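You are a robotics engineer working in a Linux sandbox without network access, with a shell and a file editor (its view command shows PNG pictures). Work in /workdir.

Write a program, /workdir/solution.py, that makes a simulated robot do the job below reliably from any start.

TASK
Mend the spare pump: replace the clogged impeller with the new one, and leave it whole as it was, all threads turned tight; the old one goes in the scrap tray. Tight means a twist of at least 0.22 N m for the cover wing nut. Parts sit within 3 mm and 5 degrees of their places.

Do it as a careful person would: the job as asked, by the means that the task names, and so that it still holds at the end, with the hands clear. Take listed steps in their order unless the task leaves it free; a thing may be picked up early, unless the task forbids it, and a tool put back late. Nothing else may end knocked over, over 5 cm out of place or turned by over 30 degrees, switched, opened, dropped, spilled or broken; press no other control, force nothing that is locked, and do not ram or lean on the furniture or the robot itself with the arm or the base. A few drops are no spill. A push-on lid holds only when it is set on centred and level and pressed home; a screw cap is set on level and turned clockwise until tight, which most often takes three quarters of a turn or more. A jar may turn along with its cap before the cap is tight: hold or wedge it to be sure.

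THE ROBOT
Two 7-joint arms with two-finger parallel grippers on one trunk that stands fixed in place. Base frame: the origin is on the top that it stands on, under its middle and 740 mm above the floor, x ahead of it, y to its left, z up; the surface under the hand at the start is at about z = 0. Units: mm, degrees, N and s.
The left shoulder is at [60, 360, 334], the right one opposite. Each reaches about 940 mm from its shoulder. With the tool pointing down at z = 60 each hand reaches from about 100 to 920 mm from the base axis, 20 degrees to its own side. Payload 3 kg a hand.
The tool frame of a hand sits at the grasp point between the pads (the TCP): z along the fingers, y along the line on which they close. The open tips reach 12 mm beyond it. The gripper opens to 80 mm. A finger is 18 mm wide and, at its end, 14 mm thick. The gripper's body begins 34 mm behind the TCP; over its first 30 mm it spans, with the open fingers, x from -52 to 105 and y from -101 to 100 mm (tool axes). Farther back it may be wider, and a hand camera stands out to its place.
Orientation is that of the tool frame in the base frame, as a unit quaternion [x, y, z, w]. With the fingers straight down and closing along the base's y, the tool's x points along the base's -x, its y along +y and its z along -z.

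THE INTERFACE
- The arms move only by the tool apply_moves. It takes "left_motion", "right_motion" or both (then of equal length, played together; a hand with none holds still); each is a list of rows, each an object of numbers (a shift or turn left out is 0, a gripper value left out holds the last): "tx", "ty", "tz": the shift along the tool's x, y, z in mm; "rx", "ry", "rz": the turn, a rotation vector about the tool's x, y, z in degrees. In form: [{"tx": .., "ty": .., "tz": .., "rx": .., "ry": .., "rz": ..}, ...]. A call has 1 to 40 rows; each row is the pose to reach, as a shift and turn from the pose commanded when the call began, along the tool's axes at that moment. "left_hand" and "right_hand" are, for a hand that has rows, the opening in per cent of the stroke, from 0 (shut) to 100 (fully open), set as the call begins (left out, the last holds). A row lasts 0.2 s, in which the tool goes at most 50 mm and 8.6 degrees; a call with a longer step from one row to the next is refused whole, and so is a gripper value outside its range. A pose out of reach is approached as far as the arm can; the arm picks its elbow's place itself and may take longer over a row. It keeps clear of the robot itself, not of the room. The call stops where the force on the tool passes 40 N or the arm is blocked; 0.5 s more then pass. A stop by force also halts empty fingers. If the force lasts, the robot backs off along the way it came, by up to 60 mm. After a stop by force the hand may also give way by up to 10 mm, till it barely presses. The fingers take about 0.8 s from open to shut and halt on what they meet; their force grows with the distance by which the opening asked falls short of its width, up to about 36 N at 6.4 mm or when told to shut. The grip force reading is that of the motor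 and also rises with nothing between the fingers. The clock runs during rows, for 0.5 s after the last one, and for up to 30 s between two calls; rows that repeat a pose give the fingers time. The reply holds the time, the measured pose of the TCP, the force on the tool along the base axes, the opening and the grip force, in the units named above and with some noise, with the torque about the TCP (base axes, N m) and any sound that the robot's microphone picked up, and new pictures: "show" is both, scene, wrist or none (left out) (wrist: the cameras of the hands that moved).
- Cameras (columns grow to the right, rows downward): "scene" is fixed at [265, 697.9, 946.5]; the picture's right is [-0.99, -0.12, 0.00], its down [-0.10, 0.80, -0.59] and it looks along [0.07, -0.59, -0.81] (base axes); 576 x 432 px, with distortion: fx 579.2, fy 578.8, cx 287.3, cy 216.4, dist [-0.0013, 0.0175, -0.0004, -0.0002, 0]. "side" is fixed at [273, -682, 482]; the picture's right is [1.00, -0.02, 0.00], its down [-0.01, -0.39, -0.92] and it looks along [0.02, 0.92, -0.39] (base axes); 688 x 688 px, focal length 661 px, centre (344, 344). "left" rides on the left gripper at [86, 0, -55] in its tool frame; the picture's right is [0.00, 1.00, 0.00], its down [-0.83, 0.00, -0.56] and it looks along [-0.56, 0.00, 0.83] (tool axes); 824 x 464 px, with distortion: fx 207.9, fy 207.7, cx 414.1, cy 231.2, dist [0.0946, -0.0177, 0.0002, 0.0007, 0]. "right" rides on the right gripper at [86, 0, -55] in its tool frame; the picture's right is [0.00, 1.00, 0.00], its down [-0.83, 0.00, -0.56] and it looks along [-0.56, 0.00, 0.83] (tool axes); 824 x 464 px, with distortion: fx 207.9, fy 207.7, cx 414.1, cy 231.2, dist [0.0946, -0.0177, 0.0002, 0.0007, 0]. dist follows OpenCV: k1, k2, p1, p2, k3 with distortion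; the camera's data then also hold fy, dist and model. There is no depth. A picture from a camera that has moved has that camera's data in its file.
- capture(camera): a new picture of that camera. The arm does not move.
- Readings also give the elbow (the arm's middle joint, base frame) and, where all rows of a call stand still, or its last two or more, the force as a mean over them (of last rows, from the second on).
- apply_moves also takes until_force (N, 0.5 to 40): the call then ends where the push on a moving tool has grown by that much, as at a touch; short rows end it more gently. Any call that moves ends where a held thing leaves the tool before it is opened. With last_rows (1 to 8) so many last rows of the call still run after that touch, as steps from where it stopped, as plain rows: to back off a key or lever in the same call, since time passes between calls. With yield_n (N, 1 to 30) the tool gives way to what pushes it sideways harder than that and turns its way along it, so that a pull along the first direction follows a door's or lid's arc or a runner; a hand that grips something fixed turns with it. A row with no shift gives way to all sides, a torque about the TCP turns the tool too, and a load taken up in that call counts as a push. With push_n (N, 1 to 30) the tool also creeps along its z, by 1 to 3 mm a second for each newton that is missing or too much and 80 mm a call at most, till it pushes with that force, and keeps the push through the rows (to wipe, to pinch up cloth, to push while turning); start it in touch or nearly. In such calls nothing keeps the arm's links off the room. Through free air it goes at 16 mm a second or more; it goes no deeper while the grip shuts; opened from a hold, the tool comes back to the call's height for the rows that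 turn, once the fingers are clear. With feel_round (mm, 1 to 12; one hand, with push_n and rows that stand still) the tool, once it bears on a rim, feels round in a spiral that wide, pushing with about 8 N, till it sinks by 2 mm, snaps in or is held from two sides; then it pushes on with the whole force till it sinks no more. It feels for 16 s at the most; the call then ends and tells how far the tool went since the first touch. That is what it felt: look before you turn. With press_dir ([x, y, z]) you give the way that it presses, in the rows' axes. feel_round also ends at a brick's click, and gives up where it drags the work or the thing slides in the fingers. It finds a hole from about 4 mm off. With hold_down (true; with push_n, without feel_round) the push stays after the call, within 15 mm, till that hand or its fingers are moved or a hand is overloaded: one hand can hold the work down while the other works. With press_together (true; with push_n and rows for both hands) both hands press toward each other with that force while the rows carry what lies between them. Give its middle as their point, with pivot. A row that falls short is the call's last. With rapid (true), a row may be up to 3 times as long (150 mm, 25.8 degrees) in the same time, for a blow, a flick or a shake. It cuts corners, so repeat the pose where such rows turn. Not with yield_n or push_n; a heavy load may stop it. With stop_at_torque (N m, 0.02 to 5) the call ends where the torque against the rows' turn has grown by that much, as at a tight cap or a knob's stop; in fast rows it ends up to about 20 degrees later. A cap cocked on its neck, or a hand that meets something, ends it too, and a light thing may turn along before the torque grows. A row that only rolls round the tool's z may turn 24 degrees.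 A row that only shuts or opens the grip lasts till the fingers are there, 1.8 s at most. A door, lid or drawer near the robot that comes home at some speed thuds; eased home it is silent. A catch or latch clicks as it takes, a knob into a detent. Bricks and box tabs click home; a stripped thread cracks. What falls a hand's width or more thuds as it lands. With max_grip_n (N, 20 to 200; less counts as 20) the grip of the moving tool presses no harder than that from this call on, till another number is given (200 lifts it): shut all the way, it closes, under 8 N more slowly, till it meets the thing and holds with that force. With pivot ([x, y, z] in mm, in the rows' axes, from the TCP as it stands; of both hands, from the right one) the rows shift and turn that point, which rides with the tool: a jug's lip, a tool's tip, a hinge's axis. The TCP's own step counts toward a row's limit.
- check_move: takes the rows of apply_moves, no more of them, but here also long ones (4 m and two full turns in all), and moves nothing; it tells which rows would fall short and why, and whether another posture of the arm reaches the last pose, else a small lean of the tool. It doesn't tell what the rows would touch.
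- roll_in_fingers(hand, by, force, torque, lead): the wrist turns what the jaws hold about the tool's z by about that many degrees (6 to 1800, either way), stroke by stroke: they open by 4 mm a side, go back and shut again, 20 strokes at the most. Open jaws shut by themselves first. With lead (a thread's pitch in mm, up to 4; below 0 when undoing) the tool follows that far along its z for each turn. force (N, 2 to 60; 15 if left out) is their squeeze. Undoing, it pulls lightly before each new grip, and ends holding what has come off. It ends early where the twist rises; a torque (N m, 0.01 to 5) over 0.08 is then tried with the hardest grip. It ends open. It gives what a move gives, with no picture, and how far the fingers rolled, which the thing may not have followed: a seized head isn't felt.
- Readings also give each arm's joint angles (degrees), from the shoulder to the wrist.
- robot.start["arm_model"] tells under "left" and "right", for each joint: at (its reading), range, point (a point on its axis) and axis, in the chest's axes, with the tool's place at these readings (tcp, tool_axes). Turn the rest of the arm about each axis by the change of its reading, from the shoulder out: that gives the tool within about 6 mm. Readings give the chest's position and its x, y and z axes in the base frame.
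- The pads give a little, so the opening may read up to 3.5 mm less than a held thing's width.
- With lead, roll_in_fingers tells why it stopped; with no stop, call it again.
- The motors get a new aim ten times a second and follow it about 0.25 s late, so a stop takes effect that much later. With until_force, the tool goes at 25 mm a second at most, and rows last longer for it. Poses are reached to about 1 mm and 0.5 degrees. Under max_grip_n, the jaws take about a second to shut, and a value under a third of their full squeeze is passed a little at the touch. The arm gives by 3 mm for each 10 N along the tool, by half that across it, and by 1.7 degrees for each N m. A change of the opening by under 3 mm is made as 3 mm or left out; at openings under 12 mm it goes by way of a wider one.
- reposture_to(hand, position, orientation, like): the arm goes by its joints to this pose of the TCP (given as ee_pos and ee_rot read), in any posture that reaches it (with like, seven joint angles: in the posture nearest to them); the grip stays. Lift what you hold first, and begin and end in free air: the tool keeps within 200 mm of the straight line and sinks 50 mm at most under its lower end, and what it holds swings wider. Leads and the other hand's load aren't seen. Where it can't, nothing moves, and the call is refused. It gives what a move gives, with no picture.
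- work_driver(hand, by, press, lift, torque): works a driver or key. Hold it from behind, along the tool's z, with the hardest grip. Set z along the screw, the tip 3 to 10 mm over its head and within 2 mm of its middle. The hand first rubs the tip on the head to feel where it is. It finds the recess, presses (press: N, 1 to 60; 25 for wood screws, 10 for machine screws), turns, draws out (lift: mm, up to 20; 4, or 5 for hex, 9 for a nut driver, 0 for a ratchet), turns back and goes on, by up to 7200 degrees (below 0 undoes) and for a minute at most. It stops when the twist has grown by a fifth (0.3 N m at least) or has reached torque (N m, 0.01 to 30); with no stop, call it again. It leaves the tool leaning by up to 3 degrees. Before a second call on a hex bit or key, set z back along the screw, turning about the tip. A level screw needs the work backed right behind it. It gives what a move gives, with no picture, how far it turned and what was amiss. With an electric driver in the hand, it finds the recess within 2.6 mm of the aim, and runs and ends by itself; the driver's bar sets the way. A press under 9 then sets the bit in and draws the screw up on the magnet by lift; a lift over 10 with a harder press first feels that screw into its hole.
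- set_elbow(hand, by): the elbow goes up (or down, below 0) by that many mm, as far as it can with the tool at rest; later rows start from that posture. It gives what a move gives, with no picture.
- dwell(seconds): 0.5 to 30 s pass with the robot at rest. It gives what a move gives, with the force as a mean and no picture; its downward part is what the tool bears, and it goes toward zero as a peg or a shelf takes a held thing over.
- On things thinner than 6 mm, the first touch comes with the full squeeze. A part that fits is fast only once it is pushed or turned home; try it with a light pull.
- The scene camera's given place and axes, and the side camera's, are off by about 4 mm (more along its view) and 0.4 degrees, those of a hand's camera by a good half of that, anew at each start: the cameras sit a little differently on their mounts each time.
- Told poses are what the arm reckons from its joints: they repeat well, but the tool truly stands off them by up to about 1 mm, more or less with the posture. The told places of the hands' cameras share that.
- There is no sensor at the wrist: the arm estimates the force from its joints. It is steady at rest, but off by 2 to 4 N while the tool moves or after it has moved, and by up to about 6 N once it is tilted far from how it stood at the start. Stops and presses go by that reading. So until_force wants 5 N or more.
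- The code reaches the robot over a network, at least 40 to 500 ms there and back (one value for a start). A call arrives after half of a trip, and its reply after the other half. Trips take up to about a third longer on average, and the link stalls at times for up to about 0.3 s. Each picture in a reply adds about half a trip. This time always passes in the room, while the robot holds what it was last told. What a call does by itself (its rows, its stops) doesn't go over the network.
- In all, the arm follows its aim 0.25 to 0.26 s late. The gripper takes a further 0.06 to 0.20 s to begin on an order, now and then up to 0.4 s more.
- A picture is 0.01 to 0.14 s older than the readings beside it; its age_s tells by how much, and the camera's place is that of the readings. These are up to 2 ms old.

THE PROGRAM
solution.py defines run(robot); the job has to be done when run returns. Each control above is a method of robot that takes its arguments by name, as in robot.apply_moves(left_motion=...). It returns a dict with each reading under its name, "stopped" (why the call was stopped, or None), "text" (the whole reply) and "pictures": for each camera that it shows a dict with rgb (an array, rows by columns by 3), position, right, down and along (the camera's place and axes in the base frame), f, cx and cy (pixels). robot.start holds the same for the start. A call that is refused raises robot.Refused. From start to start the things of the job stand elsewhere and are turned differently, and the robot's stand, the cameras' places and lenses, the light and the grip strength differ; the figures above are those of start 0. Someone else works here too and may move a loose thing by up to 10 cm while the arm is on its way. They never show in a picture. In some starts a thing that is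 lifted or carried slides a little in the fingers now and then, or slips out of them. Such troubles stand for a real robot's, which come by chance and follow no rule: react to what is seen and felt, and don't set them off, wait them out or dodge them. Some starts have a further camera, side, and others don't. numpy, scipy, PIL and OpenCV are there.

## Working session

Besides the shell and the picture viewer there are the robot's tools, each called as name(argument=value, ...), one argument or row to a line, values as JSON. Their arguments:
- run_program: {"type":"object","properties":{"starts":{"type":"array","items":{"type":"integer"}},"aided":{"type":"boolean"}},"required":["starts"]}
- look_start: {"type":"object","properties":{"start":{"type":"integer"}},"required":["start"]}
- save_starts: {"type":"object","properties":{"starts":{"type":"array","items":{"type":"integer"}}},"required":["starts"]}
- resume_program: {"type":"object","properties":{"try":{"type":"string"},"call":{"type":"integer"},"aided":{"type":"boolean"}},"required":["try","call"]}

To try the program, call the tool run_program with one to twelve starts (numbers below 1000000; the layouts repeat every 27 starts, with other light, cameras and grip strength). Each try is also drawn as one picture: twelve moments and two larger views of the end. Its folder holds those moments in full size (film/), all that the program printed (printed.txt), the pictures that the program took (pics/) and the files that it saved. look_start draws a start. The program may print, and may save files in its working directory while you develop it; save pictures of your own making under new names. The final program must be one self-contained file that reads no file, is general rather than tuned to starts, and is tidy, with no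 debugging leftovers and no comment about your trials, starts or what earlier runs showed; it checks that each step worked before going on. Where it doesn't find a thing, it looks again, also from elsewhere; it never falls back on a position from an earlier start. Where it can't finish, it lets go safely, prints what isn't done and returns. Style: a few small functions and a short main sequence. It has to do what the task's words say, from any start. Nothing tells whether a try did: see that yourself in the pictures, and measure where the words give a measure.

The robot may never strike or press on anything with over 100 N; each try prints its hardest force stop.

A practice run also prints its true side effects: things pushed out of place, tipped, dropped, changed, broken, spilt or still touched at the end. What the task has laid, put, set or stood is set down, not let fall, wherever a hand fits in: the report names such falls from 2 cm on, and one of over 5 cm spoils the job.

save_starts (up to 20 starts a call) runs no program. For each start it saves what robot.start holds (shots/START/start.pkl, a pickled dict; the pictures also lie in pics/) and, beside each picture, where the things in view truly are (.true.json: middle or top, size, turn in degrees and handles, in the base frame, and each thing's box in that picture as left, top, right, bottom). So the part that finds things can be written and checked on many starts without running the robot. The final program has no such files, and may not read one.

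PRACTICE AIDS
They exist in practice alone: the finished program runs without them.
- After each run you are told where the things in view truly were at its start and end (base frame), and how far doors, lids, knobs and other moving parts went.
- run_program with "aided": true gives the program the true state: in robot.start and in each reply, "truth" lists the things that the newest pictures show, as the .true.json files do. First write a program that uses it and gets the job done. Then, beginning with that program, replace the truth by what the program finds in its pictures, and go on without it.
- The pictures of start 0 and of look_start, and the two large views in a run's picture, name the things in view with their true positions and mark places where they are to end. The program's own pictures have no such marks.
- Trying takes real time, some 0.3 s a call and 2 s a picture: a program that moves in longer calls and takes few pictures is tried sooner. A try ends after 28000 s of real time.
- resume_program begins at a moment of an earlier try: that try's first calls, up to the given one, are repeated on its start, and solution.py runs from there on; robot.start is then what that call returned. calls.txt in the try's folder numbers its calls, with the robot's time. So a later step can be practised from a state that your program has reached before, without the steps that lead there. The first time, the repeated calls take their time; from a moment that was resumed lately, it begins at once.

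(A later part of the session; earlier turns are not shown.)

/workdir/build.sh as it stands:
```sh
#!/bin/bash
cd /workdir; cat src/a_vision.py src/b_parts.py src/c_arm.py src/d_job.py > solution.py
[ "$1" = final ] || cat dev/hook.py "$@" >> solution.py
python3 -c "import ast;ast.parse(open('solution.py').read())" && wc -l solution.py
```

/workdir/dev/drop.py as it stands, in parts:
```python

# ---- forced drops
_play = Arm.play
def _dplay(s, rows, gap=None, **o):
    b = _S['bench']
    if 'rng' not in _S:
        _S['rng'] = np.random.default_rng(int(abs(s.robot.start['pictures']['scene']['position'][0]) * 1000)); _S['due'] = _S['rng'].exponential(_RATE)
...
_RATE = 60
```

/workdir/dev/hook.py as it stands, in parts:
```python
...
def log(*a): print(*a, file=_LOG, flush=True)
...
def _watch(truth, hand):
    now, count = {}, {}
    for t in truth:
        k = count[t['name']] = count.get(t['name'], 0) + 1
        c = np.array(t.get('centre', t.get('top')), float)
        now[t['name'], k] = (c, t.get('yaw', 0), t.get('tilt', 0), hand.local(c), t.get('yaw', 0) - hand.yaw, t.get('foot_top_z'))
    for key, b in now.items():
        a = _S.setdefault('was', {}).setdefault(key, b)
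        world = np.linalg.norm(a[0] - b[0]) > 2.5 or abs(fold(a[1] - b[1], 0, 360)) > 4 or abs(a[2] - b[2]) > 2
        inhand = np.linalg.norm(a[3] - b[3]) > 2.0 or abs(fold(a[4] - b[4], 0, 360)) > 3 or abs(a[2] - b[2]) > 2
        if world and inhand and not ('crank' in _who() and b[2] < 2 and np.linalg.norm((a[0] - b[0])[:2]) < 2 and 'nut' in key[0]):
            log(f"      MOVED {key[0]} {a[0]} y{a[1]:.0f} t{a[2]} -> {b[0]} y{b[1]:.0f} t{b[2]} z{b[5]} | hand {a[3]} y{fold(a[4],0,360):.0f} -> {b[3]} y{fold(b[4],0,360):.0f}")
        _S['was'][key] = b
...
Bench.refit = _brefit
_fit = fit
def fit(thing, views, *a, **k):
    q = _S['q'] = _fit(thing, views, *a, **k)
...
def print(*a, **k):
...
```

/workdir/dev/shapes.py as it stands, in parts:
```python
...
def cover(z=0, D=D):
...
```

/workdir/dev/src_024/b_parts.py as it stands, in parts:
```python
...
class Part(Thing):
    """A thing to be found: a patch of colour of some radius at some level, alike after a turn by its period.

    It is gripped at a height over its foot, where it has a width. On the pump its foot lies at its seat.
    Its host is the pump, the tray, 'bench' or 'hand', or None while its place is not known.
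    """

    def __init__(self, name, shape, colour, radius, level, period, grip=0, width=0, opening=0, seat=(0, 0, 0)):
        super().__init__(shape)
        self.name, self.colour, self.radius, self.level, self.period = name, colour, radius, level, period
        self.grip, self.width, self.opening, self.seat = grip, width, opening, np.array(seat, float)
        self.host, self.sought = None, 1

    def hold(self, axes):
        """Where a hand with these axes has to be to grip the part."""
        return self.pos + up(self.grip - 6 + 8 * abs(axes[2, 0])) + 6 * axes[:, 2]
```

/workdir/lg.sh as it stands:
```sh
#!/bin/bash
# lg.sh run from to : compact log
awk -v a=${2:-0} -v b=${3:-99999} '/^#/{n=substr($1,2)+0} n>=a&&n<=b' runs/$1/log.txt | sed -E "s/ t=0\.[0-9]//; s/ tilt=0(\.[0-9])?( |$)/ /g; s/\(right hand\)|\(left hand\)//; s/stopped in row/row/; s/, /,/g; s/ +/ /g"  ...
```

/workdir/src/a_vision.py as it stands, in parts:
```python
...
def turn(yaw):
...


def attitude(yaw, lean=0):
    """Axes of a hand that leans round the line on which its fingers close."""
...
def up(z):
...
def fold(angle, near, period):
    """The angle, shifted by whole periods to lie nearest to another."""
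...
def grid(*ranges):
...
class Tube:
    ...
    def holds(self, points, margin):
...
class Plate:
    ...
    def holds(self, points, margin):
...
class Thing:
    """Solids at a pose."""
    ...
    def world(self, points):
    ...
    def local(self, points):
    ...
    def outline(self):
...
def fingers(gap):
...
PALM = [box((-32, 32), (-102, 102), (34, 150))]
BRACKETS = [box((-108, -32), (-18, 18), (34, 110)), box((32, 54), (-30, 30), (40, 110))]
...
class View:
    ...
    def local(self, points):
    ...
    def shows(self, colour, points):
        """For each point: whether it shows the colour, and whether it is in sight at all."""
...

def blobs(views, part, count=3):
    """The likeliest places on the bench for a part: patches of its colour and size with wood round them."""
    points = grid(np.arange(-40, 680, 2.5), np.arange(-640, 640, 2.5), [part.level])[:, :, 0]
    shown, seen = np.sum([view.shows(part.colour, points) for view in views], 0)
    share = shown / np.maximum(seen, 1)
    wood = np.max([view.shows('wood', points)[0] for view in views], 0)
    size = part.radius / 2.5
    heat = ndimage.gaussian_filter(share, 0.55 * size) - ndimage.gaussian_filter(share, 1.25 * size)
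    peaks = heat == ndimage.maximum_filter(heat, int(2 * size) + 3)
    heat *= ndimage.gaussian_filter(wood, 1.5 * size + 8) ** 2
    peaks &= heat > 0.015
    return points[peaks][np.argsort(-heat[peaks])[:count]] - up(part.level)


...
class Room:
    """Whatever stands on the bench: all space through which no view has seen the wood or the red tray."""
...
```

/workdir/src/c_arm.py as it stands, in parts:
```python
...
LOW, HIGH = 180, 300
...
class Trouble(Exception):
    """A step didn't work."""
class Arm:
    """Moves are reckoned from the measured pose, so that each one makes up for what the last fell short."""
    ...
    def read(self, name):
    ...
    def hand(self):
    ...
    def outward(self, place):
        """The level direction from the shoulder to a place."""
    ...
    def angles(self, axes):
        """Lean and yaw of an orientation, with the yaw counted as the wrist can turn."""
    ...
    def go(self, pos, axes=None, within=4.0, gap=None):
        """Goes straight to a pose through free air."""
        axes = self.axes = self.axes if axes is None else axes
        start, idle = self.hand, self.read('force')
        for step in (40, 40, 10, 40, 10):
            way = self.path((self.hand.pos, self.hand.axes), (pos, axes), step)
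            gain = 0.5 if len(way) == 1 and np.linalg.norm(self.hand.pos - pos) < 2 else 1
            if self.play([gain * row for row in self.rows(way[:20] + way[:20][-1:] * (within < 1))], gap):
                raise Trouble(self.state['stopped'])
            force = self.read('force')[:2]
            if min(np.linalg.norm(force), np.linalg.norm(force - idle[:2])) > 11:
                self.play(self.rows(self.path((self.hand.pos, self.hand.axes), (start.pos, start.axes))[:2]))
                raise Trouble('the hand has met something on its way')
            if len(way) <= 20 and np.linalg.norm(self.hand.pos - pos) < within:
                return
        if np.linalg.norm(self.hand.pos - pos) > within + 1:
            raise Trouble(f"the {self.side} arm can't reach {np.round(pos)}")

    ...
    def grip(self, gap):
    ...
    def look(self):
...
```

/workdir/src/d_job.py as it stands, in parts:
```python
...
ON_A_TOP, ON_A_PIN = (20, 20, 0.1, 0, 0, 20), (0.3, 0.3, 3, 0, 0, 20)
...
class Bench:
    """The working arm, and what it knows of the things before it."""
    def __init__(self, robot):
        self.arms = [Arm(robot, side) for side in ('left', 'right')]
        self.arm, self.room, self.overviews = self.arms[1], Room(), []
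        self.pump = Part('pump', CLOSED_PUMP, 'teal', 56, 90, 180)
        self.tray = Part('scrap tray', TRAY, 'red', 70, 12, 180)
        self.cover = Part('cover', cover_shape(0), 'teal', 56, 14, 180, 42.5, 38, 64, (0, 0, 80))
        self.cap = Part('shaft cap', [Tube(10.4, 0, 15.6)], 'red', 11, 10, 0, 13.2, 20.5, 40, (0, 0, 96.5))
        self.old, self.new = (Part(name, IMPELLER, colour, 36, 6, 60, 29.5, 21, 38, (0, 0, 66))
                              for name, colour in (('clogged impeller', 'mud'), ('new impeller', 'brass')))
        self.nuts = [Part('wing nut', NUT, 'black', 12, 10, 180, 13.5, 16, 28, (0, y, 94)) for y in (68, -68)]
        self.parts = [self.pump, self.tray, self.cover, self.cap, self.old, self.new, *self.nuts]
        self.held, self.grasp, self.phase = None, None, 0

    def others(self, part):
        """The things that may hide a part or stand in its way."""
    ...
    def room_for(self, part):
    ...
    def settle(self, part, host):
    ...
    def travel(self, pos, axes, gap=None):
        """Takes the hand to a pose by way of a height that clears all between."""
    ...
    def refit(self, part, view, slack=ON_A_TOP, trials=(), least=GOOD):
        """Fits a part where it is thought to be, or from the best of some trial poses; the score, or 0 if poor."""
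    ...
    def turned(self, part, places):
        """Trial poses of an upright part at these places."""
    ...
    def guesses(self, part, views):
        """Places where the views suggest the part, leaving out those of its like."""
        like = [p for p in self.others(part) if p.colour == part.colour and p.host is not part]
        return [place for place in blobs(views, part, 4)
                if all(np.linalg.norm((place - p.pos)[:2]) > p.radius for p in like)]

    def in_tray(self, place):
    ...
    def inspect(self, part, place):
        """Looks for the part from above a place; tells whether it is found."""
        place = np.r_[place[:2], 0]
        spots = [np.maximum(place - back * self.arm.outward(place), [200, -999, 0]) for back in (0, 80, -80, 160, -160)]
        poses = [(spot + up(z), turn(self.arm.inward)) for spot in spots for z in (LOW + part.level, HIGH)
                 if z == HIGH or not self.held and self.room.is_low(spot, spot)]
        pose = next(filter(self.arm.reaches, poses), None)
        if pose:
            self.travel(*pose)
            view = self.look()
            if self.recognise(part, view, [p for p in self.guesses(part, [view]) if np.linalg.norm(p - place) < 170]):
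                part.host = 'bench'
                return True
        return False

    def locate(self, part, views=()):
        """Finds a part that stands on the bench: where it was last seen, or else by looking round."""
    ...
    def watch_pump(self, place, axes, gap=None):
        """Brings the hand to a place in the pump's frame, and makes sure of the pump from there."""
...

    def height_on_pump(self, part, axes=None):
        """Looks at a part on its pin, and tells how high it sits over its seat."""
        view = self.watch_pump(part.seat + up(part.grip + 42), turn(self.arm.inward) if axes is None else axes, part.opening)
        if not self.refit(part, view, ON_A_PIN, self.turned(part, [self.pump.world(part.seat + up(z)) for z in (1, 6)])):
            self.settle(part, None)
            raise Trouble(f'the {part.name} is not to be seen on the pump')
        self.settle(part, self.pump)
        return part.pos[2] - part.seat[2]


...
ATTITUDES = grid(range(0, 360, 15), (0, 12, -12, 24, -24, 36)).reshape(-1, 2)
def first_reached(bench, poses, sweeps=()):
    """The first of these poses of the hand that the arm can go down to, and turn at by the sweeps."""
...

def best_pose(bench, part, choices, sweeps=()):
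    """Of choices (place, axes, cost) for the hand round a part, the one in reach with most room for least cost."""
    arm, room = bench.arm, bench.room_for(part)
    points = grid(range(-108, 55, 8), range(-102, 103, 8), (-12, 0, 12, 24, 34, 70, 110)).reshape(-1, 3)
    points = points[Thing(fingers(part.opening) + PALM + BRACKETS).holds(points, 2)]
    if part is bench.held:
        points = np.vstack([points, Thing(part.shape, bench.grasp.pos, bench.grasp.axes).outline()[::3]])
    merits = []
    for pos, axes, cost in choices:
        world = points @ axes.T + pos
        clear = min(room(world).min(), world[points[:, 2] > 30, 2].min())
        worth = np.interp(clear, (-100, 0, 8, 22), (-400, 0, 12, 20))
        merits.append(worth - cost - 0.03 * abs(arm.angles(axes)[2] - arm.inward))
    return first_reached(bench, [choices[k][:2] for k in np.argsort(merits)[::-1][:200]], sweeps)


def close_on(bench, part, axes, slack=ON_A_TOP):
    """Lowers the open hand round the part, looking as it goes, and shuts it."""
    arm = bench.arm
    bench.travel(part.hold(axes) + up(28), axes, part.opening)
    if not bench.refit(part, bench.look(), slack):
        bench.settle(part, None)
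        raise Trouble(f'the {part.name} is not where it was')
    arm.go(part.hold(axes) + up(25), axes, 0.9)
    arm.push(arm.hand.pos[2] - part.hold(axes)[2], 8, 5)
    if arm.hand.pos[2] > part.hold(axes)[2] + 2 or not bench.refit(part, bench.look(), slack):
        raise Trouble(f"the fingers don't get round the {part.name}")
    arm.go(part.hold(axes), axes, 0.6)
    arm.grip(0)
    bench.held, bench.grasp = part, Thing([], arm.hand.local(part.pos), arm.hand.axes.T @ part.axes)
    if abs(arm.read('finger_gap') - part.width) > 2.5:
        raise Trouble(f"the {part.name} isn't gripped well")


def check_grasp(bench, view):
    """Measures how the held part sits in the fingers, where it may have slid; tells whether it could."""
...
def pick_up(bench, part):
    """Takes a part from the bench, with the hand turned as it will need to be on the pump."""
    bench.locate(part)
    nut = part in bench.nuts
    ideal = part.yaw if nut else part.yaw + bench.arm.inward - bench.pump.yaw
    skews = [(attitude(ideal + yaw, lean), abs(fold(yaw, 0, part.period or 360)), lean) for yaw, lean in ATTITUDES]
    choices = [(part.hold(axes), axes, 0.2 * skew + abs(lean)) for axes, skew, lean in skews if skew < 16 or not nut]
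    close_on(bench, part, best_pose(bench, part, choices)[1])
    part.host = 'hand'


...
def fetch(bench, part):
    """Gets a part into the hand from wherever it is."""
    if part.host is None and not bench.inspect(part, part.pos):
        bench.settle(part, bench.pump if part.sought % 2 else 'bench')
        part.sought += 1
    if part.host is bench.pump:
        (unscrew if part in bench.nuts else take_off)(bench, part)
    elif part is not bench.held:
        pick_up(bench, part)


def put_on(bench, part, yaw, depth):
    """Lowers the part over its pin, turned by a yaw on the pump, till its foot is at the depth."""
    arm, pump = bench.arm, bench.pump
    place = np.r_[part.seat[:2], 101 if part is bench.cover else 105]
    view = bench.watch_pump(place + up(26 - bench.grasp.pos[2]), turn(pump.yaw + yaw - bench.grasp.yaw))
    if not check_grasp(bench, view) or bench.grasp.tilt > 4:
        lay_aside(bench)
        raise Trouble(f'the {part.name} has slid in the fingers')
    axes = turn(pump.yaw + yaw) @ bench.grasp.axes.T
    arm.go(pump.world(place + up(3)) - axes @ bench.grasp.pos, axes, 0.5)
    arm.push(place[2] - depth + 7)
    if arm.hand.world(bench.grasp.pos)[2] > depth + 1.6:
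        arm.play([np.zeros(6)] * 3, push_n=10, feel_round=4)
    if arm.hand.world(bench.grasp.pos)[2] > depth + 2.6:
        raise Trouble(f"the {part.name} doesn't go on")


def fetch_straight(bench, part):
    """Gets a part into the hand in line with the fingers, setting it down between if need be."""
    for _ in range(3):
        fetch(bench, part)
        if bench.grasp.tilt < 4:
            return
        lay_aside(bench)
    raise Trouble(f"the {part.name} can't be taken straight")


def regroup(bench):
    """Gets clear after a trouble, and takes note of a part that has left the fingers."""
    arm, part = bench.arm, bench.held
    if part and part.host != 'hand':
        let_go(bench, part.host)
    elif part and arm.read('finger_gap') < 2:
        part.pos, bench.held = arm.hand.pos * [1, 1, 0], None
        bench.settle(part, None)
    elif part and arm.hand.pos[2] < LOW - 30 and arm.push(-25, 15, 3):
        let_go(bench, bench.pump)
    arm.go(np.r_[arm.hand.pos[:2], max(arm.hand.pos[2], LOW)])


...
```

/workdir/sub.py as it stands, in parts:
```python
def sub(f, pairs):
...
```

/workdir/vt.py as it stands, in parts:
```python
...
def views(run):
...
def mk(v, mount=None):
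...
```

```bash
cd /workdir; W=170 ./lg.sh 027_start110 402 484 | grep -v "travel>go\|   check" | head -90
```

```text
 MOVED cover wing nut [195. 218. 142.] y175 t0 -> [195. 218. 113.] y175 t0 z[101.0,124.0] | hand [ 0.6 0. -2.3] y-0 -> [ 0.2 -0.2 -32. ] y-1
 SAY Trouble: a part slipped out of the fingers
#407 601.2 regroup>go p=[195.1,217.7,181.0] y=175.0 F=[-1.5,-0.8,0.1] Mz=0.08 gap=0.0 
#410 605.1 inspect>look>look p=[200.4,217.9,189.8] y=90.1 F=[-1.6,-1.9,-1.1] Mz=-0.04 gap=0.0 
 FIT wing nut q=0.85 n=60 at [201.9 268.9 0. ] yaw=80.5 err=[ 6.9 50.9 -101. ] eyaw=85 !!
#413 608.9 inspect>look>look p=[201.4,269.0,190.5] y=90.2 F=[-0.7,-1.7,0.6] Mz=-0.04 gap=0.0 
 FIT wing nut q=0.22 POOR n=0 at [201.9 268.9 0. ] yaw=80.5 err=[ 6.9 50.9 -101. ] eyaw=85 !!
 FIT wing nut q=0.00 POOR n=41 at [201.9 268.9 0. ] yaw=80.5 err=[ 6.9 50.9 -101. ] eyaw=85 !!
#417 615.5 locate>look>look p=[299.4,-149.6,399.9] y=90.0 F=[-1.7,-1.4,-0.8] Mz=0.0 gap=0.0 
#421 620.2 inspect>look>look p=[200.2,83.1,190.1] y=90.0 F=[-0.4,-1.5,-1.2] Mz=-0.04 gap=0.0 
 FIT wing nut q=0.00 POOR n=0 at [201.9 268.9 0. ] yaw=80.5 err=[ 6.9 50.9 -101. ] eyaw=85 !!
 FIT wing nut q=0.53 POOR n=21 at [201.9 268.9 0. ] yaw=80.5 err=[ 6.9 50.9 -101. ] eyaw=85 !!
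#425 625.9 locate>look>look p=[420.9,0.3,399.0] y=0.1 F=[-3.1,-0.8,-0.7] Mz=-0.07 gap=0.0 
 check 1: the arm is stretched; short by 26.0 mm and 4.0 degrees; no clear p
 check 2: joint 3 at its end (1 is at the shoulder); short by 240.0 mm and 4
 check 1: the arm is stretched; short by 70.0 mm and 9.0 degrees; no clear p
 check 2: the arm is stretched; short by 156.0 mm and 32.0 degrees; no clear
 check 1: the arm is stretched; short by 111.0 mm and 13.0 degrees; no clear
#433 630.4 locate>look>look p=[300.2,200.2,399.2] y=89.9 F=[-2.0,-2.2,-1.7] Mz=0.14 gap=0.0 
 check 1: the arm would meet the other arm; short by 68.0 mm and 0.0 degrees
 check 1: the arm would meet the other arm; short by 50.0 mm and 0.0 degrees
#438 633.6 inspect>look>look p=[199.1,262.7,190.3] y=89.8 F=[-1.6,0.0,-0.9] Mz=-0.06 gap=0.0 
 FIT wing nut q=0.10 POOR n=0 at [201.9 268.9 0. ] yaw=80.5 err=[ 6.9 50.9 -101. ] eyaw=85 !!
 FIT wing nut q=0.70 n=41 at [191.8 256.2 0. ] yaw=6.3 err=[ -3.2 38.2 -101. ] eyaw=11 !!
 SAY Trouble: row 4 : the force on the tool passed its limit at 40 N (the readings are from after the stop); the commanded pose is now the measured one
#442 640.1 regroup>go p=[192.1,257.0,179.5] y=171.6 t=11.9 F=[-1.4,-1.4,-1.0] Mz=-0.11 gap=28.0 ['stops so far: 1,the hardest at 40 N']
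#445 643.9 inspect>look>look p=[200.4,256.9,190.7] y=89.8 F=[-1.4,-2.6,-1.9] Mz=-0.04 gap=28.0 ['stops so far: 1,the hardest at 40 N']
 FIT wing nut q=0.00 POOR n=0 at [191.8 256.2 0. ] yaw=6.3 err=[ -3.2 38.2 -101. ] eyaw=11 !!
 FIT wing nut q=0.00 POOR n=41 at [191.8 256.2 0. ] yaw=6.3 err=[ -3.2 38.2 -101. ] eyaw=11 !!
#449 650.1 locate>look>look p=[301.4,-148.3,400.7] y=90.2 F=[-1.8,-1.4,-1.5] Mz=0.01 gap=28.0 ['stops so far: 1,the hardest at 40 N']
#453 654.4 inspect>look>look p=[200.4,83.1,189.8] y=90.0 F=[-2.6,-0.8,-0.5] Mz=0.0 gap=28.0 ['stops so far: 1,the hardest at 40 N']
 FIT wing nut q=0.00 POOR n=0 at [191.8 256.2 0. ] yaw=6.3 err=[ -3.2 38.2 -101. ] eyaw=11 !!
 FIT wing nut q=0.00 POOR n=21 at [191.8 256.2 0. ] yaw=6.3 err=[ -3.2 38.2 -101. ] eyaw=11 !!
#457 660.0 locate>look>look p=[420.4,-0.7,399.9] y=-0.2 F=[-1.3,-1.1,-1.1] Mz=-0.13 gap=28.0 ['stops so far: 1,the hardest at 40 N']
#461 665.3 inspect>look>look p=[200.0,150.3,189.3] y=89.7 F=[-2.3,-1.6,-1.3] Mz=0.01 gap=28.0 ['stops so far: 1,the hardest at 40 N']
 FIT wing nut q=0.00 POOR n=0 at [191.8 256.2 0. ] yaw=6.3 err=[ -3.2 38.2 -101. ] eyaw=11 !!
 FIT wing nut q=0.00 POOR n=21 at [191.8 256.2 0. ] yaw=6.3 err=[ -3.2 38.2 -101. ] eyaw=11 !!
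#464 668.7 locate>look>look p=[299.8,200.5,400.3] y=90.2 F=[-1.8,-1.3,-0.6] Mz=0.09 gap=28.0 ['stops so far: 1,the hardest at 40 N']
#467 672.2 inspect>look>look p=[200.7,-32.1,190.5] y=89.7 F=[-1.7,-0.3,-1.2] Mz=-0.05 gap=28.0 ['stops so far: 1,the hardest at 40 N']
 FIT wing nut q=0.00 POOR n=0 at [191.8 256.2 0. ] yaw=6.3 err=[ -3.2 38.2 -101. ] eyaw=11 !!
 FIT wing nut q=0.33 POOR n=41 at [191.8 256.2 0. ] yaw=6.3 err=[ -3.2 38.2 -101. ] eyaw=11 !!
#471 678.8 locate>look>look p=[350.5,300.6,398.5] y=0.1 F=[-0.7,-1.3,-0.8] Mz=-0.02 gap=28.0 ['stops so far: 1,the hardest at 40 N']
 SAY Trouble: row 14 : the force on the tool passed its limit at 40 N (the readings are from after the stop); the commanded pose is now the measured one
#474 683.3 regroup>go p=[649.0,-76.9,309.9] y=86.1 F=[-5.9,-3.5,0.3] Mz=-0.26 gap=28.0 ['stops so far: 2,the hardest at 40 N']
#478 688.9 inspect>look>look p=[201.0,255.7,189.9] y=90.2 F=[-1.7,-1.7,-0.1] Mz=0.04 gap=28.0 ['stops so far: 2,the hardest at 40 N']
 FIT wing nut q=0.00 POOR n=0 at [191.8 256.2 0. ] yaw=6.3 err=[ -3.2 38.2 -101. ] eyaw=11 !!
 FIT wing nut q=0.74 n=41 at [197.9 246.9 0. ] yaw=95.6 err=[ 2.9 28.9 -101. ] eyaw=-79 !!
 SAY Trouble: row 4 : the force on the tool passed its limit at 40 N (the readings are from after the stop); the commanded pose is now the measured one
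#483 698.5 regroup>go p=[198.4,245.0,179.6] y=-84.5 t=24.3 F=[-2.3,-1.7,-1.7] Mz=-0.22 gap=28.0 ['stops so far: 3,the hardest at 40 N']
```

```bash
cd /workdir; ls runs/027_start109; W=170 ./lg.sh 027_start112 442 462 | head -40
```

```text
calls.txt
film
film.png
log.txt
pics
printed.txt
solution.py
views.pkl
#442 608.1 watch_pump>travel>go p=[241.4,97.6,179.5] y=129.1 F=[0.1,0.6,0.9] Mz=-0.1 gap=15.5 
 DROP wing nut in watch_pump>travel>go from hand [241.4 97.6 179.5] rel pump [ -2.9 -102.6 179.5]
#443 609.5 watch_pump>travel>go p=[241.9,96.5,179.2] y=129.1 F=[0.5,1.3,1.7] Mz=-0.16 gap=24.5 ['heard: thud']
 MOVED cover wing nut [242. 97. 177.] y-35 t0 -> [243. 96. 11.] y-29 t0 z[0.0,23.0] | hand [-0.9 -0.1 -2.5] y-164 -> [ -1.2 -0.2 -168.2] y-158
#444 610.8 watch_pump>travel>go p=[241.7,96.5,179.9] y=129.1 F=[0.7,1.6,1.5] Mz=-0.08 gap=24.5 
#445 612.0 watch_pump>travel>go p=[241.7,96.5,179.9] y=129.1 F=[0.7,1.7,1.4] Mz=-0.08 gap=0.0 
 SAY Trouble: a part slipped out of the fingers
#446 613.8 regroup>go p=[241.3,97.0,180.2] y=175.2 F=[0.3,1.0,0.3] Mz=-0.04 gap=0.0 
#448 616.7 inspect>travel>go p=[241.8,96.6,190.2] y=89.6 F=[0.6,1.5,0.9] Mz=-0.12 gap=0.0 
#449 617.5 inspect>look>look p=[241.9,96.6,190.2] y=89.7 F=[0.7,1.8,0.8] Mz=-0.11 gap=0.0 
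 FIT wing nut q=0.91 n=60 at [241.5 96.4 0. ] yaw=150.8 err=[-1.5 0.4 0. ] eyaw=-0 
#451 619.9 inspect>travel>go p=[241.9,96.6,190.2] y=89.7 F=[0.7,1.8,0.8] Mz=-0.1 gap=0.0 
#452 620.8 inspect>look>look p=[241.9,96.6,190.2] y=89.7 F=[0.7,1.8,0.8] Mz=-0.1 gap=0.0 
 FIT wing nut q=0.91 n=0 at [241.5 96.4 0. ] yaw=150.8 err=[-1.5 0.4 0. ] eyaw=-0 
#454 623.2 close_on>travel>go p=[242.9,94.7,180.2] y=136.1 t=23.9 F=[0.6,0.6,0.6] Mz=-0.05 gap=27.9 
#455 624.5 close_on>travel>go p=[243.0,93.7,103.5] y=136.0 t=23.9 F=[0.6,0.6,4.8] Mz=-0.11 gap=27.9 ['stops so far: 1,the hardest at 40 N','row 4 : the force on the tool 
 SAY Trouble: row 4 : the force on the tool passed its limit at 40 N (the readings are from after the stop); the commanded pose is now the measured one
#456 625.8 regroup>go p=[243.3,94.4,179.6] y=135.8 t=24.1 F=[0.3,1.6,1.7] Mz=0.0 gap=27.9 ['stops so far: 1,the hardest at 40 N']
#458 628.0 inspect>travel>go p=[240.9,97.1,190.2] y=90.1 F=[0.1,1.2,1.0] Mz=-0.16 gap=27.9 ['stops so far: 1,the hardest at 40 N']
#459 628.8 inspect>look>look p=[241.1,97.1,190.2] y=90.2 F=[0.2,1.2,1.1] Mz=-0.16 gap=27.9 ['stops so far: 1,the hardest at 40 N']
 FIT wing nut q=0.91 n=0 at [241.5 96.5 0. ] yaw=151.2 err=[-1.5 0.5 0. ] eyaw=0 
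#461 631.2 close_on>travel>go p=[243.5,94.7,179.9] y=136.2 t=24.1 F=[0.8,1.9,0.9] Mz=0.17 gap=27.9 ['stops so far: 1,the hardest at 40 N']
#462 632.5 close_on>travel>go p=[242.5,93.8,103.7] y=136.5 t=24.0 F=[0.3,1.4,4.5] Mz=-0.03 gap=27.9 ['stops so far: 2,the hardest at 40 N','row 4 : the force on the tool 
 SAY Trouble: row 4 : the force on the tool passed its limit at 40 N (the readings are from after the stop); the commanded pose is now the measured one
```

```bash
cd /workdir; W=170 ./lg.sh 027_start110 471 474; ls runs/027_start110/film; cat vt.py | head -50; cat sub.py
```

```text
#471 678.8 locate>look>look p=[350.5,300.6,398.5] y=0.1 F=[-0.7,-1.3,-0.8] Mz=-0.02 gap=28.0 ['stops so far: 1,the hardest at 40 N']
#473 682.5 inspect>travel>go p=[649.0,-76.7,309.0] y=82.7 F=[-3.7,-1.5,0.5] Mz=-0.12 gap=28.0 ['stops so far: 2,the hardest at 40 N','row 14 : the force on the tool passe
 SAY Trouble: row 14 : the force on the tool passed its limit at 40 N (the readings are from after the stop); the commanded pose is now the measured one
#474 683.3 regroup>go p=[649.0,-76.9,309.9] y=86.1 F=[-5.9,-3.5,0.3] Mz=-0.26 gap=28.0 ['stops so far: 2,the hardest at 40 N']
00_0s.png
01_22s.png
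02_57s.png
03_89s.png
04_135s.png
05_167s.png
06_259s.png
07_322s.png
08_397s.png
09_492s.png
10_678s.png
11_788s.png
from tools import *
import time
exec(open('/workdir/src/a_vision.py').read()); exec(open('/workdir/src/b_parts.py').read())
np.set_printoptions(suppress=True, precision=2, linewidth=200)
FLIP = np.diag([-1., 1, -1])
def view(f, cam, gap=80):
    p = pk(f); return View(p, cam, Thing(fingers(p.get('gap', gap)) + PALM, p['ee_pos'], Rotation.from_quat(p['ee_rot']).as_matrix() @ FLIP))
def tr(v, name): return [t for t in v.picture['truth'] if t['name'] == name]
def overlay(v, things, k=4, box=None, pad=15, gain=1.4, size=None):
    pts = []
    for t in things:
        p, w = t.edges(v, [o for o in things if o is not t]); pts.append(v.project(t.world(p)))
    pts = np.vstack(pts)
    if box is None: box = np.r_[np.maximum(pts.min(0) - pad, 0), np.minimum(pts.max(0) + pad, [824, 464])].astype(int)
    if size: k = size / max(box[2] - box[0], box[3] - box[1])
    im = crop(v.picture, tuple(box), k, False, gain)
    for u in (pts - box[:2] + 0.5) * k - 0.5: cv2.circle(im, tuple(np.round(u * 16).astype(int)), 20, (255, 0, 255), -1, cv2.LINE_AA, 4)
    return im[::-1, ::-1].copy()
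def views(run):
    d=run if run.startswith('runs') else 'runs/'+run
    out={}; cams={}
    files=sorted(glob.glob(d+'/pics/*.png')); V=pk(d+'/views.pkl')
    files=[f for f in files if not os.path.basename(f).startswith('000_')]
    assert len(files)==len(V),(len(files),len(V))
    return {v['n']:dict(v,file=f) for f,v in zip(files,V)}
def mk(v, mount=None):
    cam=Camera(); cam.mount=v['mount'] if mount is None else mount; cam.wood=v['wood']
    p=dict(v['meta'],rgb=cv2.cvtColor(cv2.imread(v['file']),cv2.COLOR_BGR2RGB),truth=v['truth'])
    return View(p,cam,Thing(fingers(v['gap'])+PALM,v['ee_pos'],Rotation.from_quat(v['ee_rot']).as_matrix()@FLIP))
def sub(f, pairs):
    s=open(f).read()
    for a,b in pairs:
        assert s.count(a)==1,(f,a,s.count(a))
        s=s.replace(a,b)
    open(f,'w').write(s)
```

View /workdir/runs/027_start110/film.png

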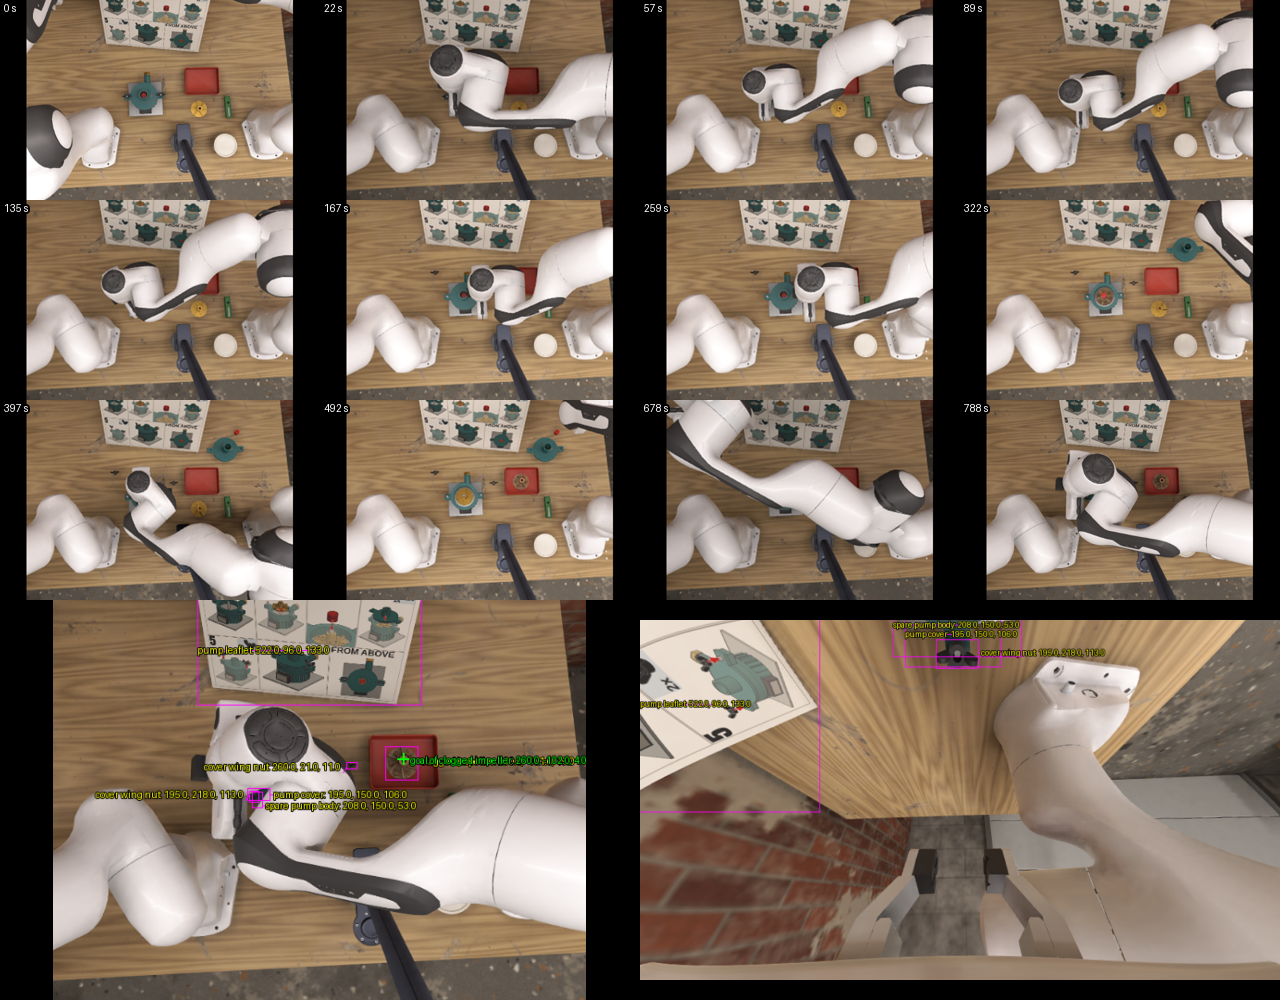

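```bash
cd /workdir; W=190 ./lg.sh 027_start114 352 436 | grep -E "MOVED|SAY|DROP|POOR|!!" | head -24; echo; W=190 ./lg.sh 027_start108 358 400 | grep -E "MOVED|SAY|DROP|POOR|!!" | head -12; echo; W=190 ./lg.sh 027_start111 251 292 | grep -E "MOVED|SAY|DROP|FIT" | head -22;  W=190 ./lg.sh 027_start111 372 383 | grep -E "MOVED|SAY|DROP|FIT"
```

```text
 DROP cover in watch_pump>travel>go from hand [ 419.4 -237.1 112.6] rel pump [ 126.2 -436.1 112.6]
 MOVED pump cover [ 420. -236. 96.] y-91 t0 -> [ 420. -233. 26.] y-90 t0 z[0.0,51.0] | hand [ 1.2 -0.5 -16.6] y180 -> [ 3.7 0.5 -85.5] y-180
 MOVED cover wing nut [ 423. -303. 96.] y-52 t0 -> [ 424. -286. 25.] y-47 t0 z[14.0,37.0] | hand [-65.8 -4.3 -16.8] y-141 -> [-49.3 -3.9 -86.5] y-137
 SAY Trouble: a part slipped out of the fingers
 MOVED cover wing nut [361. -19. 11.] y31 t0 -> [361. -19. 177.] y39 t0 z[166.0,188.0] | hand [ 0.1 0.6 -2.5] y0 -> [ 0.9 0.1 -2.3] y8
 MOVED cover wing nut [294. 268. 118.] y175 t1 -> [295. 268. 113.] y179 t0 z[101.0,124.0] | hand [ 0.6 0.5 -2.7] y8 -> [-0.3 0. -2.2] y12
 MOVED cover wing nut [295. 268. 113.] y179 t0 -> [295. 268. 112.] y103 t0 z[101.0,124.0] | hand [-0.3 0. -2.2] y12 -> [ 0.1 0.1 -2.8] y21
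 FIT wing nut q=0.83 n=0 at [341.9 189.4 0. ] yaw=85.9 err=[ 41.9 42.4 -94. ] eyaw=-48 !!
 SAY Trouble: row 4 : the force on the tool passed its limit at 41 N (the readings are from after the stop); the commanded pose is now the measured one

 DROP cover in watch_pump>travel>go from hand [409. -11.7 180. ] rel pump [ 164.6 -162.1 180. ]
 MOVED pump cover [409. -12. 163.] y-90 t0 -> [442. -4. 26.] y-121 t0 z[0.0,51.0] | hand [ -0.3 -0. -17. ] y-180 -> [ 7.7 -32.7 -153.9] y149
 MOVED cover wing nut [401. 0. 11.] y-150 t0 -> [442. -5. 18.] y62 t73 z[-4.0,40.0] | hand [ 11.2 8. -169. ] y120 -> [ 6.6 -32.7 -161.9] y-28
 SAY Trouble: a part slipped out of the fingers
 MOVED cover wing nut [442. -5. 18.] y62 t73 -> [437. -10. 11.] y65 t0 z[0.0,23.0] | hand [ -1.2 -0.8 -24.7] y3 -> [ -7.8 0.9 -289. ] y6

 DROP new impeller in mount>put_on>go from hand [293.8 149. 137.2] rel pump [ -0. -1. 137.2]
 MOVED new impeller [294. 150. 123.] y-90 t1 -> [294. 150. 81.] y-90 t0 z[66.0,96.0] | hand [ 0.9 -0.2 -14.2] y179 -> [ 0.7 0.1 -56.5] y179
 SAY Trouble: a part slipped out of the fingers
 FIT new impeller q=0.42 POOR n=14 at [294.3 149.2 0. ] yaw=-8.5 err=[ 0.3 -0.8 -66. ] eyaw=-0 !!
 FIT new impeller q=0.00 POOR n=0 at [294.3 149.2 0. ] yaw=-8.5 err=[ 0.3 -0.8 -66. ] eyaw=-0 !!
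 FIT new impeller q=0.40 POOR n=15 at [294.3 149.2 0. ] yaw=-8.5 err=[ 0.3 -0.8 -66. ] eyaw=-0 !!
 FIT new impeller q=0.00 POOR n=0 at [294.3 149.2 0. ] yaw=-8.5 err=[ 0.3 -0.8 -66. ] eyaw=-0 !!
 FIT new impeller q=0.36 POOR n=15 at [294.3 149.2 0. ] yaw=-8.5 err=[ 0.3 -0.8 -66. ] eyaw=-0 !!
 FIT new impeller q=0.00 POOR n=0 at [294.3 149.2 0. ] yaw=-8.5 err=[ 0.3 -0.8 -66. ] eyaw=-0 !!
 FIT new impeller q=0.32 POOR n=15 at [294.3 149.2 0. ] yaw=-8.5 err=[ 0.3 -0.8 -66. ] eyaw=-0 !!
 FIT new impeller q=0.00 POOR n=0 at [294.3 149.2 0. ] yaw=-8.5 err=[ 0.3 -0.8 -66. ] eyaw=-0 !!
 FIT new impeller q=0.29 POOR n=8 at [294.3 149.2 0. ] yaw=-8.5 err=[ 0.3 -0.8 -66. ] eyaw=-0 !!
 FIT new impeller q=0.00 POOR n=0 at [294.3 149.2 0. ] yaw=-8.5 err=[ 0.3 -0.8 -66. ] eyaw=-0 !!
 FIT new impeller q=0.34 POOR n=15 at [294.3 149.2 0. ] yaw=-8.5 err=[ 0.3 -0.8 -66. ] eyaw=-0 !!
 SAY Trouble: the new impeller is nowhere to be seen
 FIT pump q=0.78 n=0 at [294.6 151.3 0. ] yaw=-0.1 err=[-0.4 0.3 0. ] eyaw=-0 
 FIT cover q=0.88 n=40 at [294.6 151.3 80.7] yaw=-0.1 err=[-0.4 0.3 0.7] eyaw=-0 
 FIT wing nut q=0.86 n=0 at [199. 40.6 0. ] yaw=59.9 err=[-1. 0.6 0. ] eyaw=-1 
 MOVED cover wing nut [200. 40. 11.] y61 t0 -> [171. 123. 11.] y59 t0 z[0.0,23.0] | hand [ -0.5 -2.2 -168.6] y1 -> [ 58.7 65.5 -30.7] y-2
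 FIT wing nut q=0.17 POOR n=0 at [199. 40.6 0. ] yaw=59.9 err=[ 28. -82.4 0. ] eyaw=1 !!
 SAY Trouble: the wing nut is not where it was
```

```bash
cd /workdir; cp -r src dev/src_027; cat > t14.py <<'E'
from vt import *
import sys
exec(open('/workdir/src/c_arm.py').read()); exec(open('/workdir/src/d_job.py').read())
class R: start={}
def bench():
    Arm.__init__=lambda s,r,side:None
    Room.__init__=lambda s:None
    return Bench(R)
for run in sys.argv[1:]:
    V=views(run); pump=None
    for n,v in V.items():
        if 'watch_pump' not in v['who'] or v['gap']<20 or abs(v['gap']-38)<1.5 and False: continue
        T={}
        for t in v['truth']: T.setdefault(t['name'],[]).append(t)
        if pump is None:
            c=T['pump cover'][0]; pump=np.r_[c.get('centre',c.get('top'))[:2],0],c['yaw']+90
        b=bench(); b.pump.pos=pump[0]; b.pump.axes=turn(fold(pump[1],0,180)); b.pump.host='bench'
        w=mk(v); loc=b.pump.local(w.hand.pos)
        def on(name,seat):
            return any(np.linalg.norm(np.array(t.get('centre',t.get('top'))[:2])-b.pump.world(seat)[:2])<3 and t['foot_top_z'][0]<seat[2]+8 and t['foot_top_z'][0]>50 for t in T.get(name,[]))
        closed=on('pump cover',b.cover.seat)
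        if any(t['foot_top_z'] and t['foot_top_z'][0]>112 for k,ts in T.items() for t in ts if t.get('foot_top_z')): continue
        parts=[(p,'cover wing nut') for p in b.nuts] if closed else [(b.cap,'shaft cap'),(b.old,'clogged impeller'),(b.new,'new impeller')]
        parts+=[(b.cover,'pump cover')]
        out=[]
        for p,name in parts:
            if np.linalg.norm((loc-p.seat)[:2])>10 and p not in b.nuts: continue
            for q in b.parts[1:]: q.host=None
            b.cover.pos,b.cover.axes=b.pump.world(b.cover.seat),b.pump.axes
            b.settle(b.cover,b.pump if closed and p is not b.cover else None)
            s=b.refit(p,w,ON_A_PIN,b.turned(p,[b.pump.world(p.seat+up(z)) for z in (1,6)]),least=0.01)
            a,c=w.shows(p.colour,p.outline())
            print(run,n,name.replace(' ','_'),on(name,p.seat),'%.2f %.2f'%(s,a.sum()/max(c.sum(),1)),int(np.linalg.norm((loc-p.seat)[:2])>10))
E
(python3 t14.py 025_start19 025_start21 025_start24 025_start18 025_start14 025_start101 > v/t14a.txt &  python3 t14.py 025_start102 025_start103 025_start104 025_start105 025_start106 025_start107 > v/t14b.txt; wait); cat v/t14?.txt | python3 -c "
import sys,collections,numpy as np
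d=collections.defaultdict(list)
for l in sys.stdin:
    r,n,k,t,s,c,f=l.split(); d[k,f,t].append((float(s),float(c)))
for k in sorted(d):
    a=np.array(d[k]); print(k,len(a),'score',np.percentile(a[:,0],[0,50,100]).round(2),'colour',np.percentile(a[:,1],[0,50,100]).round(2))"
```

```text
('clogged_impeller', '0', 'False') 36 score [0.21 0.81 0.91] colour [0.   0.   0.02]
('clogged_impeller', '0', 'True') 24 score [0.18 0.83 0.94] colour [0.   0.42 0.52]
('cover_wing_nut', '0', 'True') 154 score [0.22 0.83 0.95] colour [0.   0.59 0.76]
('cover_wing_nut', '1', 'False') 118 score [0.   0.42 0.91] colour [0.   0.   0.56]
('cover_wing_nut', '1', 'True') 86 score [0. 0. 1.] colour [0.   0.   0.04]
('new_impeller', '0', 'False') 24 score [0.18 0.83 0.94] colour [0.   0.02 0.08]
('new_impeller', '0', 'True') 36 score [0.21 0.81 0.91] colour [0.08 0.62 0.77]
('pump_cover', '0', 'False') 60 score [0.22 0.3  0.38] colour [0.   0.35 0.91]
('pump_cover', '0', 'True') 25 score [0.21 0.87 0.94] colour [0.   0.74 0.77]
('shaft_cap', '0', 'False') 24 score [0.22 0.34 0.47] colour [0. 0. 0.]
('shaft_cap', '0', 'True') 36 score [0.22 0.95 1.  ] colour [0.   0.86 0.96]
```

```bash
cd /workdir; cat > e1.py <<'E'
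from sub import sub
sub('src/b_parts.py', [
("""        self.grip, self.width, self.opening, self.seat = grip, width, opening, np.array(seat, float)
        self.host, self.sought = None, 1
""", """        self.grip, self.width, self.snug, self.seat = grip, width, snug, np.array(seat, float)
        self.host = None

    @property
    def opening(self):
        \"\"\"How wide the fingers open round the part: there is little room on the pump.\"\"\"
        return self.snug if isinstance(self.host, Part) else max(self.snug, 48)
"""),
("grip=0, width=0, opening=0, seat", "grip=0, width=0, snug=0, seat"),
("Its host is the pump, the tray, 'bench' or 'hand', or None while", "Its host is the pump, 'bench' or 'hand', or None while"),
])
sub('src/c_arm.py', [
("""        \"\"\"Goes straight to a pose through free air.\"\"\"
        axes = self.axes = self.axes if axes is None else axes
        start, idle = self.hand, self.read('force')
        for step in (40, 40, 10, 40, 10):
""", """        \"\"\"Goes straight to a pose through free air; slowly, if that is down among the things.\"\"\"
        axes = self.axes = self.axes if axes is None else axes
        start, idle = self.hand, self.read('force')
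        pace = 15 if pos[2] < min(start.pos[2], LOW) - 10 else 40
        for step in (pace, pace, 10, 40, 10):
"""),
])
sub('src/d_job.py', [
("""        \"\"\"Places where the views suggest the part, leaving out those of its like.\"\"\"
        like = [p for p in self.others(part) if p.colour == part.colour and p.host is not part]
        return [place for place in blobs(views, part, 4)
                if all(np.linalg.norm((place - p.pos)[:2]) > p.radius for p in like)]
""", """        \"\"\"Places where the views suggest the part, leaving out those of its like and those behind the pump.\"\"\"
        like = [p for p in self.others(part) if p.colour == part.colour and p.host is not part]
        places = [place for place in blobs(views, part)
                  if all(np.linalg.norm((place - p.pos)[:2]) > p.radius for p in like)]
        return [place for place in places if self.pump not in self.others(part) or not all(
            self.pump.holds(np.linspace(place + up(15), view.eye, 100)).any() for view in views)]
"""),
("""        spots = [np.maximum(place - back * self.arm.outward(place), [200, -999, 0]) for back in (0, 80, -80, 160, -160)]
""", """        spots = place - np.outer((0, 80, -80, 160, -160), self.arm.outward(place))
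        spots[:, 0] = np.clip(spots[:, 0], 200, 590)
"""),
("""    def height_on_pump(self, part, axes=None):
        \"\"\"Looks at a part on its pin, and tells how high it sits over its seat.\"\"\"
        view = self.watch_pump(part.seat + up(part.grip + 42), turn(self.arm.inward) if axes is None else axes, part.opening)
        if not self.refit(part, view, ON_A_PIN, self.turned(part, [self.pump.world(part.seat + up(z)) for z in (1, 6)])):
            self.settle(part, None)
            raise Trouble(f'the {part.name} is not to be seen on the pump')
        self.settle(part, self.pump)
        return part.pos[2] - part.seat[2]
""", """    def on_pin(self, part, view):
        \"\"\"Tells whether the view shows the part on its pin, and notes its pose.\"\"\"
        trials = self.turned(part, [self.pump.world(part.seat + up(z)) for z in (1, 6)])
        self.settle(part, self.pump if self.refit(part, view, ON_A_PIN, trials) else None)
        return part.host is self.pump

    def height_on_pump(self, part, axes=None):
        \"\"\"Looks at a part on its pin, and tells how high it sits over its seat.\"\"\"
        axes = turn(self.arm.inward) if axes is None else axes
        if not self.on_pin(part, self.watch_pump(part.seat + up(part.grip + 42), axes, part.snug)):
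            raise Trouble(f'the {part.name} is not to be seen on the pump')
        return part.pos[2] - part.seat[2]

    def seek(self, part):
        \"\"\"Finds a part that has got lost: near where it was last, back on its pin, or else by looking round.\"\"\"
        if not self.inspect(part, part.pos):
            self.travel(self.pump.world(part.seat + up(part.grip + 50)), turn(self.arm.inward), part.snug)
            if not self.on_pin(part, self.look()):
                self.locate(part)
"""),
("""    if part.host is None and not bench.inspect(part, part.pos):
        bench.settle(part, bench.pump if part.sought % 2 else 'bench')
        part.sought += 1
""", """    if part.host is None:
        bench.seek(part)
"""),
("""def best_pose(bench, part, choices, sweeps=()):
    \"\"\"Of choices (place, axes, cost) for the hand round a part, the one in reach with most room for least cost.\"\"\"
    arm, room = bench.arm, bench.room_for(part)
    points = grid(range(-108, 55, 8), range(-102, 103, 8), (-12, 0, 12, 24, 34, 70, 110)).reshape(-1, 3)
    points = points[Thing(fingers(part.opening) + PALM + BRACKETS).holds(points, 2)]
    if part is bench.held:
        points = np.vstack([points, Thing(part.shape, bench.grasp.pos, bench.grasp.axes).outline()[::3]])
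    merits = []
    for pos, axes, cost in choices:
        world = points @ axes.T + pos
        clear = min(room(world).min(), world[points[:, 2] > 30, 2].min())
        worth = np.interp(clear, (-100, 0, 8, 22), (-400, 0, 12, 20))
        merits.append(worth - cost - 0.03 * abs(arm.angles(axes)[2] - arm.inward))
    return first_reached(bench, [choices[k][:2] for k in np.argsort(merits)[::-1][:200]], sweeps)
""", """def clearances(bench, part, poses):
    \"\"\"How far the hand, open round the part, keeps from other things and from the bench at each pose.\"\"\"
    room = bench.room_for(part)
    points = grid(range(-108, 55, 8), range(-102, 103, 8), (-12, 0, 12, 24, 34, 70, 110)).reshape(-1, 3)
    points = points[Thing(fingers(part.opening) + PALM + BRACKETS).holds(points, 2)]
    if part is bench.held:
        points = np.vstack([points, Thing(part.shape, bench.grasp.pos, bench.grasp.axes).outline()[::3]])
    hands = (points @ axes.T + pos for pos, axes in poses)
    return np.array([min(room(hand).min(), hand[points[:, 2] > 30, 2].min()) for hand in hands])


def best_pose(bench, part, choices, sweeps=()):
    \"\"\"Of choices (place, axes, cost) for the hand round a part, the one in reach with most room for least cost.\"\"\"
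    arm, poses = bench.arm, [choice[:2] for choice in choices]
    clear = clearances(bench, part, poses)
    costs = [cost + 0.03 * abs(arm.angles(axes)[2] - arm.inward) for _, axes, cost in choices]
    order = np.argsort(costs - np.interp(clear, (-100, 0, 8, 22), (-400, 0, 12, 20)))
    return first_reached(bench, [poses[k] for k in order[:200] if clear[k] > -8], sweeps)
"""),
("""    if abs(arm.read('finger_gap') - part.width) > 2.5:
        raise Trouble(f"the {part.name} isn't gripped well")
""", """    if arm.read('finger_gap') < part.width - 2.5 or part.host is bench.pump and not held_straight(bench):
        raise Trouble(f"the {part.name} isn't gripped well")


def held_straight(bench):
    \"\"\"Whether the fingers hold the part by its hub, and in line with them.\"\"\"
    return bench.grasp.tilt < 4 and abs(bench.arm.read('finger_gap') - bench.held.width) < 2.5
"""),
("""    nut = part in bench.nuts
    ideal = part.yaw if nut else part.yaw + bench.arm.inward - bench.pump.yaw
    skews = [(attitude(ideal + yaw, lean), abs(fold(yaw, 0, part.period or 360)), lean) for yaw, lean in ATTITUDES]
    choices = [(part.hold(axes), axes, 0.2 * skew + abs(lean)) for axes, skew, lean in skews if skew < 16 or not nut]
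""", """    nut, choices = part in bench.nuts, []
    for yaw, lean in ATTITUDES:
        axes = attitude(part.yaw + yaw + (0 if nut else bench.arm.inward - bench.pump.yaw), lean)
        skew = abs(fold(yaw, 0, part.period or 360))
        choices.append((part.hold(axes), axes, 0.2 * skew + abs(lean) + 25 * (nut and skew > 16)))
"""),
("    if not check_grasp(bench, view) or bench.grasp.tilt > 4:", "    if not (check_grasp(bench, view) and held_straight(bench)):"),
("        if bench.grasp.tilt < 4:\n            return\n", "        if held_straight(bench):\n            return\n"),
("""    arm, part = bench.arm, bench.held
    if part and part.host != 'hand':
""", """    arm, part = bench.arm, bench.held
    arm.axes = arm.hand.axes
    if part:
        arm.grip(0)
    if part and part.host != 'hand':
"""),
])
sub('src/a_vision.py', [("def blobs(views, part, count=3):", "def blobs(views, part, count=4):")])
sub('dev/hook.py', [("_fit = fit\n", """_best = best_pose
def best_pose(bench, part, choices, sweeps=()):
    r = _best(bench, part, choices, sweeps)
    t = Thing([], axes=r[1]); log(f"      POSE {part.name} clear={clearances(bench, part, [r])[0]:.0f} yaw={t.yaw:.0f} tilt={t.tilt:.0f} at {r[0]}")
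    return r
_fit = fit
""")])
E
python3 e1.py; grep -n "opening\|sought" src/d_job.py
```

```text
234:    points = points[Thing(fingers(part.opening) + PALM + BRACKETS).holds(points, 2)]
253:    bench.travel(part.hold(axes) + up(28), axes, part.opening)
293:    bench.arm.grip(part.opening)
```

```bash
cd /workdir; ./build.sh dev/drop.py
```

```text
1246 solution.py
```

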